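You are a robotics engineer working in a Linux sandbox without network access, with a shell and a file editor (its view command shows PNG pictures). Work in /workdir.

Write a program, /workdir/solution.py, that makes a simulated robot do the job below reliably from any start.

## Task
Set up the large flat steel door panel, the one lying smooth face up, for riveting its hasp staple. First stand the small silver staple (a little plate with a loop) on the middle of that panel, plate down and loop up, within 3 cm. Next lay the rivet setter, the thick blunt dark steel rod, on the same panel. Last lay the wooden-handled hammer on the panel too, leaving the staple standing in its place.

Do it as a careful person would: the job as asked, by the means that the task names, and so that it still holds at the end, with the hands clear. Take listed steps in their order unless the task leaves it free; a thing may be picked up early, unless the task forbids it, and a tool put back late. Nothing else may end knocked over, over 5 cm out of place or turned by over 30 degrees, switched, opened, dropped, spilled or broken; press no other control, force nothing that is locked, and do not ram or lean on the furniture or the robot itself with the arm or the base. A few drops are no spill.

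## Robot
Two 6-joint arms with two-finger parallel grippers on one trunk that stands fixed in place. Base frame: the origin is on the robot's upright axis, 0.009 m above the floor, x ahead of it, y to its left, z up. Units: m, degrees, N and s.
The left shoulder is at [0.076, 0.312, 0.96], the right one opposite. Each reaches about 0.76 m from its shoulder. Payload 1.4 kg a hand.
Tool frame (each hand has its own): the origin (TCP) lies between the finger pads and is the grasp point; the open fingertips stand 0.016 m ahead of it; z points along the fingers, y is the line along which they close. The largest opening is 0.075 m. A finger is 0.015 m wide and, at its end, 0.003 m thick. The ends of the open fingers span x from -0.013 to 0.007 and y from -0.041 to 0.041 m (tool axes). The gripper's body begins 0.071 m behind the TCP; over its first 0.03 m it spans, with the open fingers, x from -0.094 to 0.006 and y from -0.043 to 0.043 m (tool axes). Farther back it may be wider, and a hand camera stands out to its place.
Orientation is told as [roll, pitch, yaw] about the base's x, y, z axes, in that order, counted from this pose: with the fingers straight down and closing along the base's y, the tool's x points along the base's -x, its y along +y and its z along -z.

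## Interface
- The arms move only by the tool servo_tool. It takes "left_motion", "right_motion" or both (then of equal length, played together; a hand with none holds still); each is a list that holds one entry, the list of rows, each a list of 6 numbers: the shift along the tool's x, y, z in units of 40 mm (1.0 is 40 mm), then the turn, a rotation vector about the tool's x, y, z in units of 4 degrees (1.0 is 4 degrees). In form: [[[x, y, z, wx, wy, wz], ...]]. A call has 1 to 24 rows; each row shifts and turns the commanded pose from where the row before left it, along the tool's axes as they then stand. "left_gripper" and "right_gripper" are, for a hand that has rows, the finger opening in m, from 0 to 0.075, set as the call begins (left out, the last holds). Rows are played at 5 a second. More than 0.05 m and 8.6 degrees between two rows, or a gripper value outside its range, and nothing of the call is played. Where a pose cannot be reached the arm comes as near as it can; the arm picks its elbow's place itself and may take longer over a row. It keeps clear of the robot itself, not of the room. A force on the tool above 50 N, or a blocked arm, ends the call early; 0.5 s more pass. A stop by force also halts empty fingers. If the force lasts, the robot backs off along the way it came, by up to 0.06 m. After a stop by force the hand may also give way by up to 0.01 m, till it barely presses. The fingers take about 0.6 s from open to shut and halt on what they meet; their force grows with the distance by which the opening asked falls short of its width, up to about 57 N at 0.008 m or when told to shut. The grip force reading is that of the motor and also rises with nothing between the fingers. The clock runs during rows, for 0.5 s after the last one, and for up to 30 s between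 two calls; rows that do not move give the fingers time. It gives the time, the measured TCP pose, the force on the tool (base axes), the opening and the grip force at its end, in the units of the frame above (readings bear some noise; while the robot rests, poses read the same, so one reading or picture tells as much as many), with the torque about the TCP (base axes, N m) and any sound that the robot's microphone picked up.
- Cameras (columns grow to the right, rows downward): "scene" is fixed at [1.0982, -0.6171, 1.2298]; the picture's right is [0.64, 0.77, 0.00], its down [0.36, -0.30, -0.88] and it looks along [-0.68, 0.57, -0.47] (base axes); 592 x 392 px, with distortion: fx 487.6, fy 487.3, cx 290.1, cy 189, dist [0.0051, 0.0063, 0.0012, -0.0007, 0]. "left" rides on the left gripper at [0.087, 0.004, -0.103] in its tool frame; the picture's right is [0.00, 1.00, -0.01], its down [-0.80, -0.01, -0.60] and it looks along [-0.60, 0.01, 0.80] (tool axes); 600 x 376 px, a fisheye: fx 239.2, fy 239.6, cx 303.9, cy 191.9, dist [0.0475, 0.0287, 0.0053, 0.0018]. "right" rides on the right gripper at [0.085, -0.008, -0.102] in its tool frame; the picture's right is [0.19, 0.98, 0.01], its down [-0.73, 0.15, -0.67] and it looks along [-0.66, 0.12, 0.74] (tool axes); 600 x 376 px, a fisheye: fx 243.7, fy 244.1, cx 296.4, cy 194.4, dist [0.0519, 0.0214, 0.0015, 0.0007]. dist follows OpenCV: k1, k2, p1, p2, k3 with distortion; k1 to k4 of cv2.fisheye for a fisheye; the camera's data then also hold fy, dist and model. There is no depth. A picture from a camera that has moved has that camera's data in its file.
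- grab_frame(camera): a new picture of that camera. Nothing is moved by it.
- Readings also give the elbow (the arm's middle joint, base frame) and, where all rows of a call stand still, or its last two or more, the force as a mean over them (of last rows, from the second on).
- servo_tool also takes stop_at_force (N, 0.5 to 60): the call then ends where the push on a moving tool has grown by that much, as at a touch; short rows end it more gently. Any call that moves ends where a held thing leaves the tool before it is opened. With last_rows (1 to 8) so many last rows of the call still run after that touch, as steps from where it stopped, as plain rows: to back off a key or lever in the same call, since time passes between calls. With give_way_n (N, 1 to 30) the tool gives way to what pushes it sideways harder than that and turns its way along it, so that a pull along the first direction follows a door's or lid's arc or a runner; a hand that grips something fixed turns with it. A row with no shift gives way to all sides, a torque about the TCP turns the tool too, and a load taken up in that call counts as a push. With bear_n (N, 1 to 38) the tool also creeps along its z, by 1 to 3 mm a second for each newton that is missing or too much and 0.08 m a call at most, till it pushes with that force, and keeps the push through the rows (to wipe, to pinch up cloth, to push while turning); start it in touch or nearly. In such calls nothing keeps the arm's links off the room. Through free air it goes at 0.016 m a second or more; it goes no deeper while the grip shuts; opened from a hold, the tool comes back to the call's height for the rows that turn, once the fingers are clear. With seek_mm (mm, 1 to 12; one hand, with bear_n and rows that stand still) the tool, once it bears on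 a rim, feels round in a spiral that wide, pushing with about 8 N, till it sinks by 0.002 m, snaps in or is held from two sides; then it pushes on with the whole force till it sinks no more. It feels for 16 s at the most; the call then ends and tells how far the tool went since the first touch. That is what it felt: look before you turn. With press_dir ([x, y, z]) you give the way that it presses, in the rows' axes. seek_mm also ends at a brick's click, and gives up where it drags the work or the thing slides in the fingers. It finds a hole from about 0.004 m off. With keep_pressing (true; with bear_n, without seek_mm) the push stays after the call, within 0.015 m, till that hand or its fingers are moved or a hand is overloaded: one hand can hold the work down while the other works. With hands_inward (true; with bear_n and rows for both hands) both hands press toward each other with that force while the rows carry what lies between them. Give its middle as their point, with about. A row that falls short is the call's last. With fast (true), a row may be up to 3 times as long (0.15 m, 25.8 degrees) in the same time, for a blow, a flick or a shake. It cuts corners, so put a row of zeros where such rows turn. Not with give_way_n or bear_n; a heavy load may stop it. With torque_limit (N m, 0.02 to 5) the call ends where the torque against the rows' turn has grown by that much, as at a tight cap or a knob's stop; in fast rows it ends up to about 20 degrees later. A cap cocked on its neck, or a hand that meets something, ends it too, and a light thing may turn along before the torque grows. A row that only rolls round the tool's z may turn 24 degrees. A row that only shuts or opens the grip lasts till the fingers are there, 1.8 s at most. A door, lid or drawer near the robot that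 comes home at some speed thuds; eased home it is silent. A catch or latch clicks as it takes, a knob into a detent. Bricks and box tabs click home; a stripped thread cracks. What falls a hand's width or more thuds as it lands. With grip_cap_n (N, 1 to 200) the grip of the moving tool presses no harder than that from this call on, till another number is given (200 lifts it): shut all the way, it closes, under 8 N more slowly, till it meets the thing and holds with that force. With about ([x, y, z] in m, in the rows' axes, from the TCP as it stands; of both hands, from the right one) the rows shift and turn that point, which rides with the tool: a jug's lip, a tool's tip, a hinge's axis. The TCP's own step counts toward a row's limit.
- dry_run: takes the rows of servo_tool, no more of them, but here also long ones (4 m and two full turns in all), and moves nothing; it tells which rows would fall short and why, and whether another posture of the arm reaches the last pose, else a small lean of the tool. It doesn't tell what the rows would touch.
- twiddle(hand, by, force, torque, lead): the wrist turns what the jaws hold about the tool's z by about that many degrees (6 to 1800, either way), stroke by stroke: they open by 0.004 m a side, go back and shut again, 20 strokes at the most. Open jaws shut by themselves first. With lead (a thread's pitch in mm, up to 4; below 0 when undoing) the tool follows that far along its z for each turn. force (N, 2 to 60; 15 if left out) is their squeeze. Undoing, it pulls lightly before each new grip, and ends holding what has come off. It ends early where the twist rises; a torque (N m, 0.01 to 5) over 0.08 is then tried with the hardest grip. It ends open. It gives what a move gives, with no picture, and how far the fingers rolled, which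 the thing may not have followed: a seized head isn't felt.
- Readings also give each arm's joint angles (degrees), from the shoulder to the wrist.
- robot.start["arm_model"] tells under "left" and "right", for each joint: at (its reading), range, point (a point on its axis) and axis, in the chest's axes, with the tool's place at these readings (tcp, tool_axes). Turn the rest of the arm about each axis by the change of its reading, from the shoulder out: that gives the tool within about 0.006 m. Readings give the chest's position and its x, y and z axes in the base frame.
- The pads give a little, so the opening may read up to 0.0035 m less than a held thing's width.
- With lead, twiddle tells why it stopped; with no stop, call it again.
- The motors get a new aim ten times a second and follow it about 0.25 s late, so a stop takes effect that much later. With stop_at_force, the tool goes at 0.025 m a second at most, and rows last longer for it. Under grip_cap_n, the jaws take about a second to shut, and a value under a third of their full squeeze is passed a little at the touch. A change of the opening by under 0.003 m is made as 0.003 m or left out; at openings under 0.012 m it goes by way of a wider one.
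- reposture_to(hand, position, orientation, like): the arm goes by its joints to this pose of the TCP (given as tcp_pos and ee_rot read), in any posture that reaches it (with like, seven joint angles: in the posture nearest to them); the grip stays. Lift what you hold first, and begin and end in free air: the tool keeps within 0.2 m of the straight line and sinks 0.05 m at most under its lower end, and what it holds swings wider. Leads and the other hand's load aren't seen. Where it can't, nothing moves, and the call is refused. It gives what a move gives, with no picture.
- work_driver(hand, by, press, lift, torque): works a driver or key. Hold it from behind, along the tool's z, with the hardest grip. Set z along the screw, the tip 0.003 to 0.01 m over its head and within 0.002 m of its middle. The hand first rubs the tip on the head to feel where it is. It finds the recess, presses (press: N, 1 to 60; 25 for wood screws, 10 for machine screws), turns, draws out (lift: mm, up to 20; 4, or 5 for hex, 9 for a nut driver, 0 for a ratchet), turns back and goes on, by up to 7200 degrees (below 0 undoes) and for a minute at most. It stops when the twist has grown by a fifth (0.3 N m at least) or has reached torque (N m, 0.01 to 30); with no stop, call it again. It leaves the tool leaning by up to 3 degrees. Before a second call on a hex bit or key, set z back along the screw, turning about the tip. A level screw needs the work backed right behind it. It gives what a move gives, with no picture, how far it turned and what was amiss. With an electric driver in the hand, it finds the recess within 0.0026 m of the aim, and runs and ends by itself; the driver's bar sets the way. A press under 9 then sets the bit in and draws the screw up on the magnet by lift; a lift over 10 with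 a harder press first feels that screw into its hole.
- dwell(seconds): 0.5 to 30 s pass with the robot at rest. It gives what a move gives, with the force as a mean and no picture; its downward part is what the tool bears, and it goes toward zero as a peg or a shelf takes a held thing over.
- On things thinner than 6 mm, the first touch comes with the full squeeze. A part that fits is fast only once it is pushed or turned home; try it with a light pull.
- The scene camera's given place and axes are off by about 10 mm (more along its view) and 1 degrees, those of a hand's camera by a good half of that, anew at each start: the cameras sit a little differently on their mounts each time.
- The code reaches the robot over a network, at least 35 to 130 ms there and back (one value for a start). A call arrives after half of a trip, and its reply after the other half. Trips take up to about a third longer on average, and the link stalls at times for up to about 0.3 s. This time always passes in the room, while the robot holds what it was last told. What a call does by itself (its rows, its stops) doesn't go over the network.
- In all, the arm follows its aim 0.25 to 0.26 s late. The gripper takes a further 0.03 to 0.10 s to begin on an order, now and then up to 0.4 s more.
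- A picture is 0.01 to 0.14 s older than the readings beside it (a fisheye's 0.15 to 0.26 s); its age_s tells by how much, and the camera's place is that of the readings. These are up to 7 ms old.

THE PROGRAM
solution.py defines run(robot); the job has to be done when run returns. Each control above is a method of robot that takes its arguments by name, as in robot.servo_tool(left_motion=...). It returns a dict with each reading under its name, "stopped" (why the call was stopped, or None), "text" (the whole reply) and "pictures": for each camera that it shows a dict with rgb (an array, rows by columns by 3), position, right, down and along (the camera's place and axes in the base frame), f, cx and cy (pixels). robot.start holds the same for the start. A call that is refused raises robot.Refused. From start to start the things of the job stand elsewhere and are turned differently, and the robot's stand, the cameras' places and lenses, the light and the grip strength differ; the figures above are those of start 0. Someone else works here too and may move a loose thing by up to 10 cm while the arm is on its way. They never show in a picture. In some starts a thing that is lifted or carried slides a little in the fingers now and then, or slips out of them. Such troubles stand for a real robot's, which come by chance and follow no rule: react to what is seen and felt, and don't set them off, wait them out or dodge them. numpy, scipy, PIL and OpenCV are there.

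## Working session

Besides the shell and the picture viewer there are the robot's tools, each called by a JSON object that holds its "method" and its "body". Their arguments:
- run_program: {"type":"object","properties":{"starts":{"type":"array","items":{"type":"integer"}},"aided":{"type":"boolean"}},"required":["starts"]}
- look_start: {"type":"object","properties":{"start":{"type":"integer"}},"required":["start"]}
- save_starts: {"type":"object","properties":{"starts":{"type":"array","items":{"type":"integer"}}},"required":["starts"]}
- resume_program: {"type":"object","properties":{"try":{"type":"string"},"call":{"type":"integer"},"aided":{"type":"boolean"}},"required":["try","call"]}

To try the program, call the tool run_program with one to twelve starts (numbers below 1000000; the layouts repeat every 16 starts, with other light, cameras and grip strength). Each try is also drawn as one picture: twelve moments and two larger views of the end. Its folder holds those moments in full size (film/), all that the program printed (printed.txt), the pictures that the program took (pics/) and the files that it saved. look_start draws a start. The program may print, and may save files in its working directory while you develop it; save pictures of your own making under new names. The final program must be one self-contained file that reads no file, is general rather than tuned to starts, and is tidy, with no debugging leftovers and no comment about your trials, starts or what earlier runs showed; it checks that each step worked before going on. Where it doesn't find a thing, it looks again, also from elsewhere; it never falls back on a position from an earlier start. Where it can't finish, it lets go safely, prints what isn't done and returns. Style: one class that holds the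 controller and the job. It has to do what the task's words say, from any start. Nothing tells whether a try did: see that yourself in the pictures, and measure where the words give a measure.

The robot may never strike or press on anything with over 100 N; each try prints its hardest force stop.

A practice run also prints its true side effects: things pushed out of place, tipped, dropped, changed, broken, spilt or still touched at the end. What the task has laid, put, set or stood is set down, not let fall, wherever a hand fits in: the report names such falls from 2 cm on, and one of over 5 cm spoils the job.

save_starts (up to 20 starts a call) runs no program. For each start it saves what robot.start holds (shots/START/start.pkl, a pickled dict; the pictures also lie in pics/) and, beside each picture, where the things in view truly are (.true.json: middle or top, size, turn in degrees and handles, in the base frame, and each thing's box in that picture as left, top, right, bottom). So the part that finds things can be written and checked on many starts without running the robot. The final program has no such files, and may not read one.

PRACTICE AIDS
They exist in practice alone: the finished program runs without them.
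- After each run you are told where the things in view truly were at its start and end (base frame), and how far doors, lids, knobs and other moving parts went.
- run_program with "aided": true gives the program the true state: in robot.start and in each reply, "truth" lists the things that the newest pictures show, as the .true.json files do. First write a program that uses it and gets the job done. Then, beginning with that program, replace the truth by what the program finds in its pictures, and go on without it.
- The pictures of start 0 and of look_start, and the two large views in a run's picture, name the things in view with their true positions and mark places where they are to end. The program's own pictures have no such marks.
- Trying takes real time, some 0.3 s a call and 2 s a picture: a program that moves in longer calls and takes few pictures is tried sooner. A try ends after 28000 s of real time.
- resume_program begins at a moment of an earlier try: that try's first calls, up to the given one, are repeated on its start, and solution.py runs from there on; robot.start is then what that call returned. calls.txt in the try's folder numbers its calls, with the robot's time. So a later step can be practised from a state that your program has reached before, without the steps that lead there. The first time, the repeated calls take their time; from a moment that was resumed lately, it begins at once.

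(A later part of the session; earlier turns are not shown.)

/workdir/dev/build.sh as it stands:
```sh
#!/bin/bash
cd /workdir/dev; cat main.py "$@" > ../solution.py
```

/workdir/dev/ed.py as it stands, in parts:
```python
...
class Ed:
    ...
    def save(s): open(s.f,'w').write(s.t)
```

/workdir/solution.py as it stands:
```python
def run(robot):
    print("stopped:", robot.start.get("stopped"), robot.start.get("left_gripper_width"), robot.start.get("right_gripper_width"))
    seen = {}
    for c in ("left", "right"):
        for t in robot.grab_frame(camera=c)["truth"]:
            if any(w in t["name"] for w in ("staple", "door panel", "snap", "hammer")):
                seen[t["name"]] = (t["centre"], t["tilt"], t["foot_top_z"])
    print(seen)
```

View /workdir/runs/030_start293/film.png

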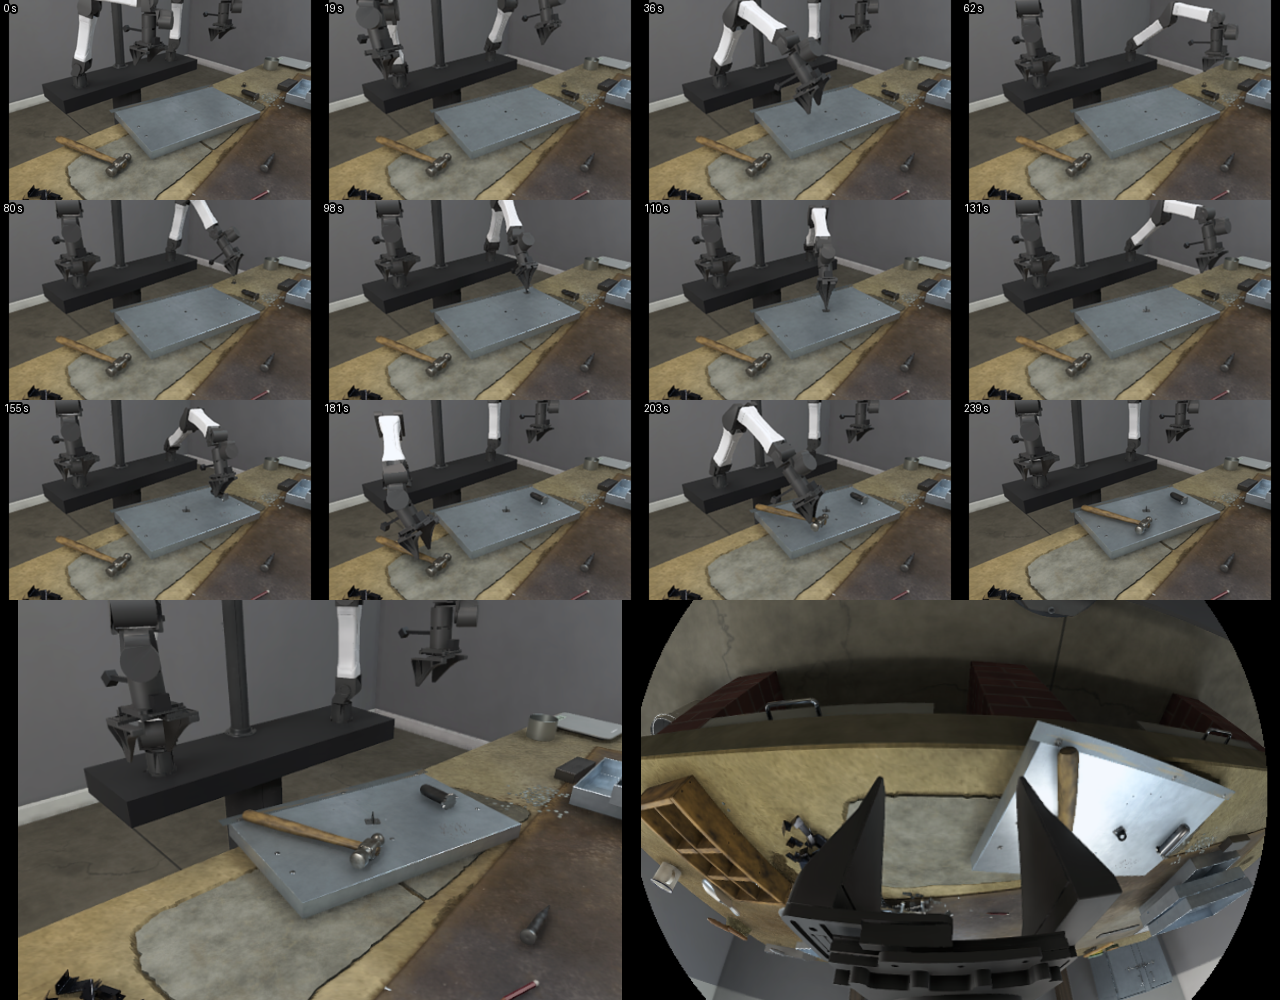

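{"method": "resume_program", "body": {"try": "030_start283", "call": 182, "aided": true}}

```text
start 283: the program ran to its end; ended at 278 s after 2 calls; force stops 0; side effects: none; picture: runs/031_start283/film.png
truly, at the start (base frame, m): 
truly, at the end (base frame, m): 
truly, parts that move: hinge leaf turns from 0 (shut) to -180 (open) degrees: 0 at the start, 0 to 0 on the way, 0 at the end; hinge leaf turns from 0 (shut) to -180 (open) degrees: -18.4 at the start, -18.4 to -18.4 on the way, -18.4 at the end; hinge leaf turns from 0 (shut) to -180 (open) degrees: 0 at the start, 0 to 0 on the way, 0 at the end; hinge leaf turns from 0 (shut) to -180 (open) degrees: -86.8 at the start, -86.8 to -86.8 on the way, -86.8 at the end; hinge leaf turns from 0 (shut) to -180 (open) degrees: 0 at the start, 0 to 0 on the way, 0 at the end; hinge leaf turns from 0 (shut) to -180 (open) degrees: 0 at the start, 0 to 0 on the way, 0 at the end; hinge leaf turns from 0 (shut) to -180 (open) degrees: -58.8 at the start, -58.8 to -58.8 on the way, -58.8 at the end; front bolt guide slides from 30 (shut) to 89 (open) mm: 43.1 at the start, 43.1 to 43.1 on the way, 43.1 at the end
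stopped: None 0.0749 0.0751
{}
```

{"method": "resume_program", "body": {"try": "030_start293", "call": 158, "aided": true}}

```text
start 293: the program ran to its end; ended at 235 s after 2 calls; force stops 0; side effects: none; picture: runs/032_start293/film.png
truly, at the start (base frame, m): hasp staple middle [0.515, 0.408, 0.809], turned 96.0 degrees; steel cabinet door panel middle [0.532, -0.075, 0.814], turned -102.0 degrees; rivet snap middle [0.604, 0.307, 0.813], turned -91.0 degrees; ball-pein hammer middle [0.477, -0.496, 0.81], turned 17.0 degrees; small tin middle [0.472, 0.792, 0.829], turned -91.0 degrees
truly, at the end (base frame, m): hasp staple middle [0.533, -0.077, 0.842], turned 52.0 degrees; steel cabinet door panel middle [0.532, -0.075, 0.814], turned -102.0 degrees; rivet snap middle [0.563, 0.099, 0.846], turned -93.0 degrees; ball-pein hammer middle [0.491, -0.22, 0.844], turned 18.0 degrees; hole punch middle [0.906, -0.09, 0.806], turned -2.0 degrees; spare bolt guide middle [0.842, -0.445, 0.803], turned 5.0 degrees; rivet middle [0.921, -0.332, 0.8], turned -167.0 degrees; spare bolt guide middle [0.817, -0.491, 0.803], turned -16.0 degrees; pencil stub middle [0.956, -0.248, 0.801], turned 166.0 degrees
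truly, parts that move: hinge leaf turns from 0 (shut) to -180 (open) degrees: 0 at the start, 0 to 0 on the way, 0 at the end; hinge leaf turns from 0 (shut) to -180 (open) degrees: -58.8 at the start, -58.8 to -58.8 on the way, -58.8 at the end; hinge leaf turns from 0 (shut) to -180 (open) degrees: 0 at the start, 0 to 0 on the way, 0 at the end; hinge leaf turns from 0 (shut) to -180 (open) degrees: 0 at the start, 0 to 0 on the way, 0 at the end; hinge leaf turns from 0 (shut) to -180 (open) degrees: -13.9 at the start, -13.9 to -13.9 on the way, -13.9 at the end; hinge leaf turns from 0 (shut) to -180 (open) degrees: -86.9 at the start, -86.9 to -86.9 on the way, -86.9 at the end; hinge leaf turns from 0 (shut) to -180 (open) degrees: 0 at the start, 0 to 0 on the way, 0 at the end; hinge leaf turns from 0 (shut) to -180 (open) degrees: -18.9 at the start, -18.9 to -18.9 on the way, -18.9 at the end
stopped: None 0.0749 0.0751
{'hasp staple': ([0.533, -0.077, 0.842], 0, [0.831, 0.853]), 'steel cabinet door panel': ([0.532, -0.075, 0.814], 0, [0.798, 0.831]), 'rivet snap': ([0.563, 0.099, 0.846], 87, [0.82, 0.872]), 'ball-pein hammer': ([0.491, -0.22, 0.844], 2, [0.825, 0.863])}
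```

{"method": "resume_program", "body": {"try": "030_start283", "call": 89, "aided": true}}

```text
start 283: the program ran to its end; ended at 147 s after 2 calls; force stops 0; side effects: none; picture: runs/033_start283/film.png
truly, at the start (base frame, m): 
truly, at the end (base frame, m): 
truly, parts that move: hinge leaf turns from 0 (shut) to -180 (open) degrees: 0 at the start, 0 to 0 on the way, 0 at the end; hinge leaf turns from 0 (shut) to -180 (open) degrees: -18.4 at the start, -18.4 to -18.4 on the way, -18.4 at the end; hinge leaf turns from 0 (shut) to -180 (open) degrees: 0 at the start, 0 to 0 on the way, 0 at the end; hinge leaf turns from 0 (shut) to -180 (open) degrees: -86.8 at the start, -86.8 to -86.8 on the way, -86.8 at the end; hinge leaf turns from 0 (shut) to -180 (open) degrees: 0 at the start, 0 to 0 on the way, 0 at the end; hinge leaf turns from 0 (shut) to -180 (open) degrees: 0 at the start, 0 to 0 on the way, 0 at the end; hinge leaf turns from 0 (shut) to -180 (open) degrees: -58.8 at the start, -58.8 to -58.8 on the way, -58.8 at the end
stopped: stopped in row 7 (left hand): the held thing left the tool; the commanded pose is now the measured one 0.0 0.0751
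{}
```

{"method": "resume_program", "body": {"try": "030_start283", "call": 137, "aided": true}}

```text
start 283: the program ran to its end; ended at 211 s after 2 calls; force stops 0; side effects: hammer is still touched; picture: runs/034_start283/film.png
truly, at the start (base frame, m): 
truly, at the end (base frame, m): hasp staple middle [0.516, -0.024, 0.863], turned 54.0 degrees; steel cabinet door panel middle [0.51, -0.021, 0.836], turned -88.0 degrees; rivet snap middle [0.532, 0.16, 0.868], turned -85.0 degrees; ball-pein hammer middle [0.439, -0.441, 0.868], turned 20.0 degrees; black hinge middle [0.631, -0.603, 0.822], turned -144.0 degrees; sheet offcut middle [0.661, -0.588, 0.824], turned -96.0 degrees; hinge leaf middle [0.632, -0.605, 0.82], turned to 0.0 degrees (shut 0.0, open -180.0); hinge leaf middle [0.613, -0.619, 0.826], turned to 0.0 degrees (shut 0.0, open -180.0); black hinge middle [0.616, -0.619, 0.824], turned -109.0 degrees; black hinge middle [0.566, -0.635, 0.827], turned -149.0 degrees; black hinge middle [0.575, -0.632, 0.82], turned -149.0 degrees; hinge leaf middle [0.579, -0.639, 0.831], turned to -86.8 degrees (shut 0.0, open -180.0); hinge leaf middle [0.642, -0.619, 0.826], turned to -18.4 degrees (shut 0.0, open -180.0); black hinge middle [0.643, -0.62, 0.82], turned -146.0 degrees; black hinge middle [0.553, -0.652, 0.83], turned -135.0 degrees; hinge leaf middle [0.676, -0.602, 0.823], turned to 0.0 degrees (shut 0.0, open -180.0)
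truly, parts that move: hinge leaf turns from 0 (shut) to -180 (open) degrees: -86.8 at the start, -86.8 to -86.8 on the way, -86.8 at the end; hinge leaf turns from 0 (shut) to -180 (open) degrees: 0 at the start, 0 to 0 on the way, 0 at the end; hinge leaf turns from 0 (shut) to -180 (open) degrees: 0 at the start, 0 to 0 on the way, 0 at the end; hinge leaf turns from 0 (shut) to -180 (open) degrees: 0 at the start, 0 to 0 on the way, 0 at the end; hinge leaf turns from 0 (shut) to -180 (open) degrees: -58.8 at the start, -58.8 to -58.8 on the way, -58.8 at the end; hinge leaf turns from 0 (shut) to -180 (open) degrees: 0 at the start, 0 to 0 on the way, 0 at the end; hinge leaf turns from 0 (shut) to -180 (open) degrees: 0 at the start, 0 to 0 on the way, 0 at the end; hinge leaf turns from 0 (shut) to -180 (open) degrees: -18.4 at the start, -18.4 to -18.4 on the way, -18.4 at the end
stopped: None 0.0751 0.0223
{'hasp staple': ([0.516, -0.024, 0.863], 0, [0.852, 0.875]), 'steel cabinet door panel': ([0.51, -0.021, 0.836], 0, [0.819, 0.852]), 'rivet snap': ([0.532, 0.16, 0.868], 87, [0.84, 0.896]), 'ball-pein hammer': ([0.439, -0.441, 0.868], 1, [0.851, 0.884])}
```

```bash
cd /workdir; dev/build.sh; cmp solution.py runs/030_start294/solution.py && echo "final file restored"
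```

```text
final file restored
```

```bash
cd /workdir; sed -n 134,143p runs/030_start283/calls.txt; echo replay; tail -5 runs/034_start283/calls.txt; echo second lift; sed -n 146,158p runs/030_start283/calls.txt | awk '{printf "%s(%s) ",$1,$2}'; python3 - <<'E'
from PIL import Image
r='runs/030_start283/pics/'
fs=['151_right','169_right','094_right','207_right']
im=Image.new('RGB',(1200,752))
for i,f in enumerate(fs): im.paste(Image.open(r+f+'.png'),((i%2)*600,(i//2)*376))
im.save('dev/a.png')
E
```

```text
134 206.0 s servo_tool
135 207.0 s servo_tool
136 208.6 s servo_tool
137 210.5 s servo_tool
138 211.7 s servo_tool
139 212.8 s servo_tool
140 214.4 s servo_tool
141 217.4 s servo_tool
142 217.5 s grab_frame
143 221.0 s servo_tool
replay
135 206.9 s servo_tool
136 208.4 s servo_tool
137 210.6 s servo_tool
138 210.7 s grab_frame
139 210.8 s grab_frame
second lift
146(224.2) 147(226.0) 148(226.9) 149(228.1) 150(229.3) 151(230.9) 152(233.1) 153(234.1) 154(235.3) 155(236.5) 156(237.7) 157(238.8) 158(240.0) 
```

View /workdir/dev/a.png

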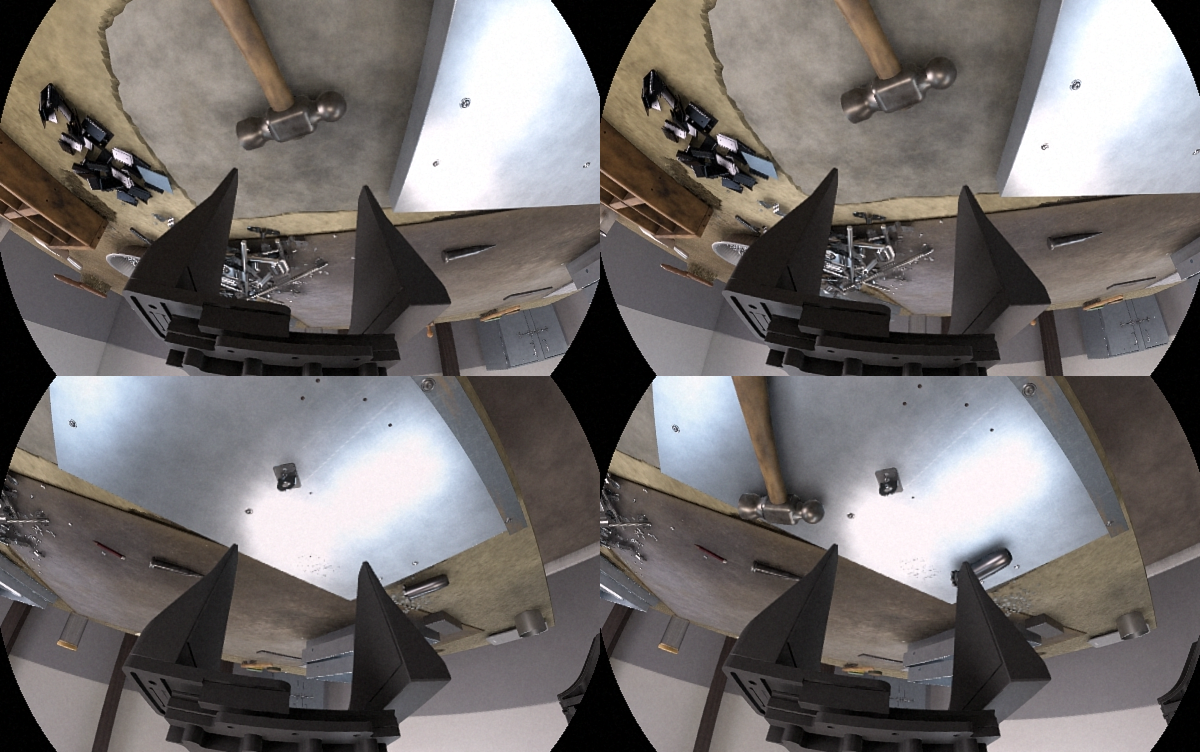

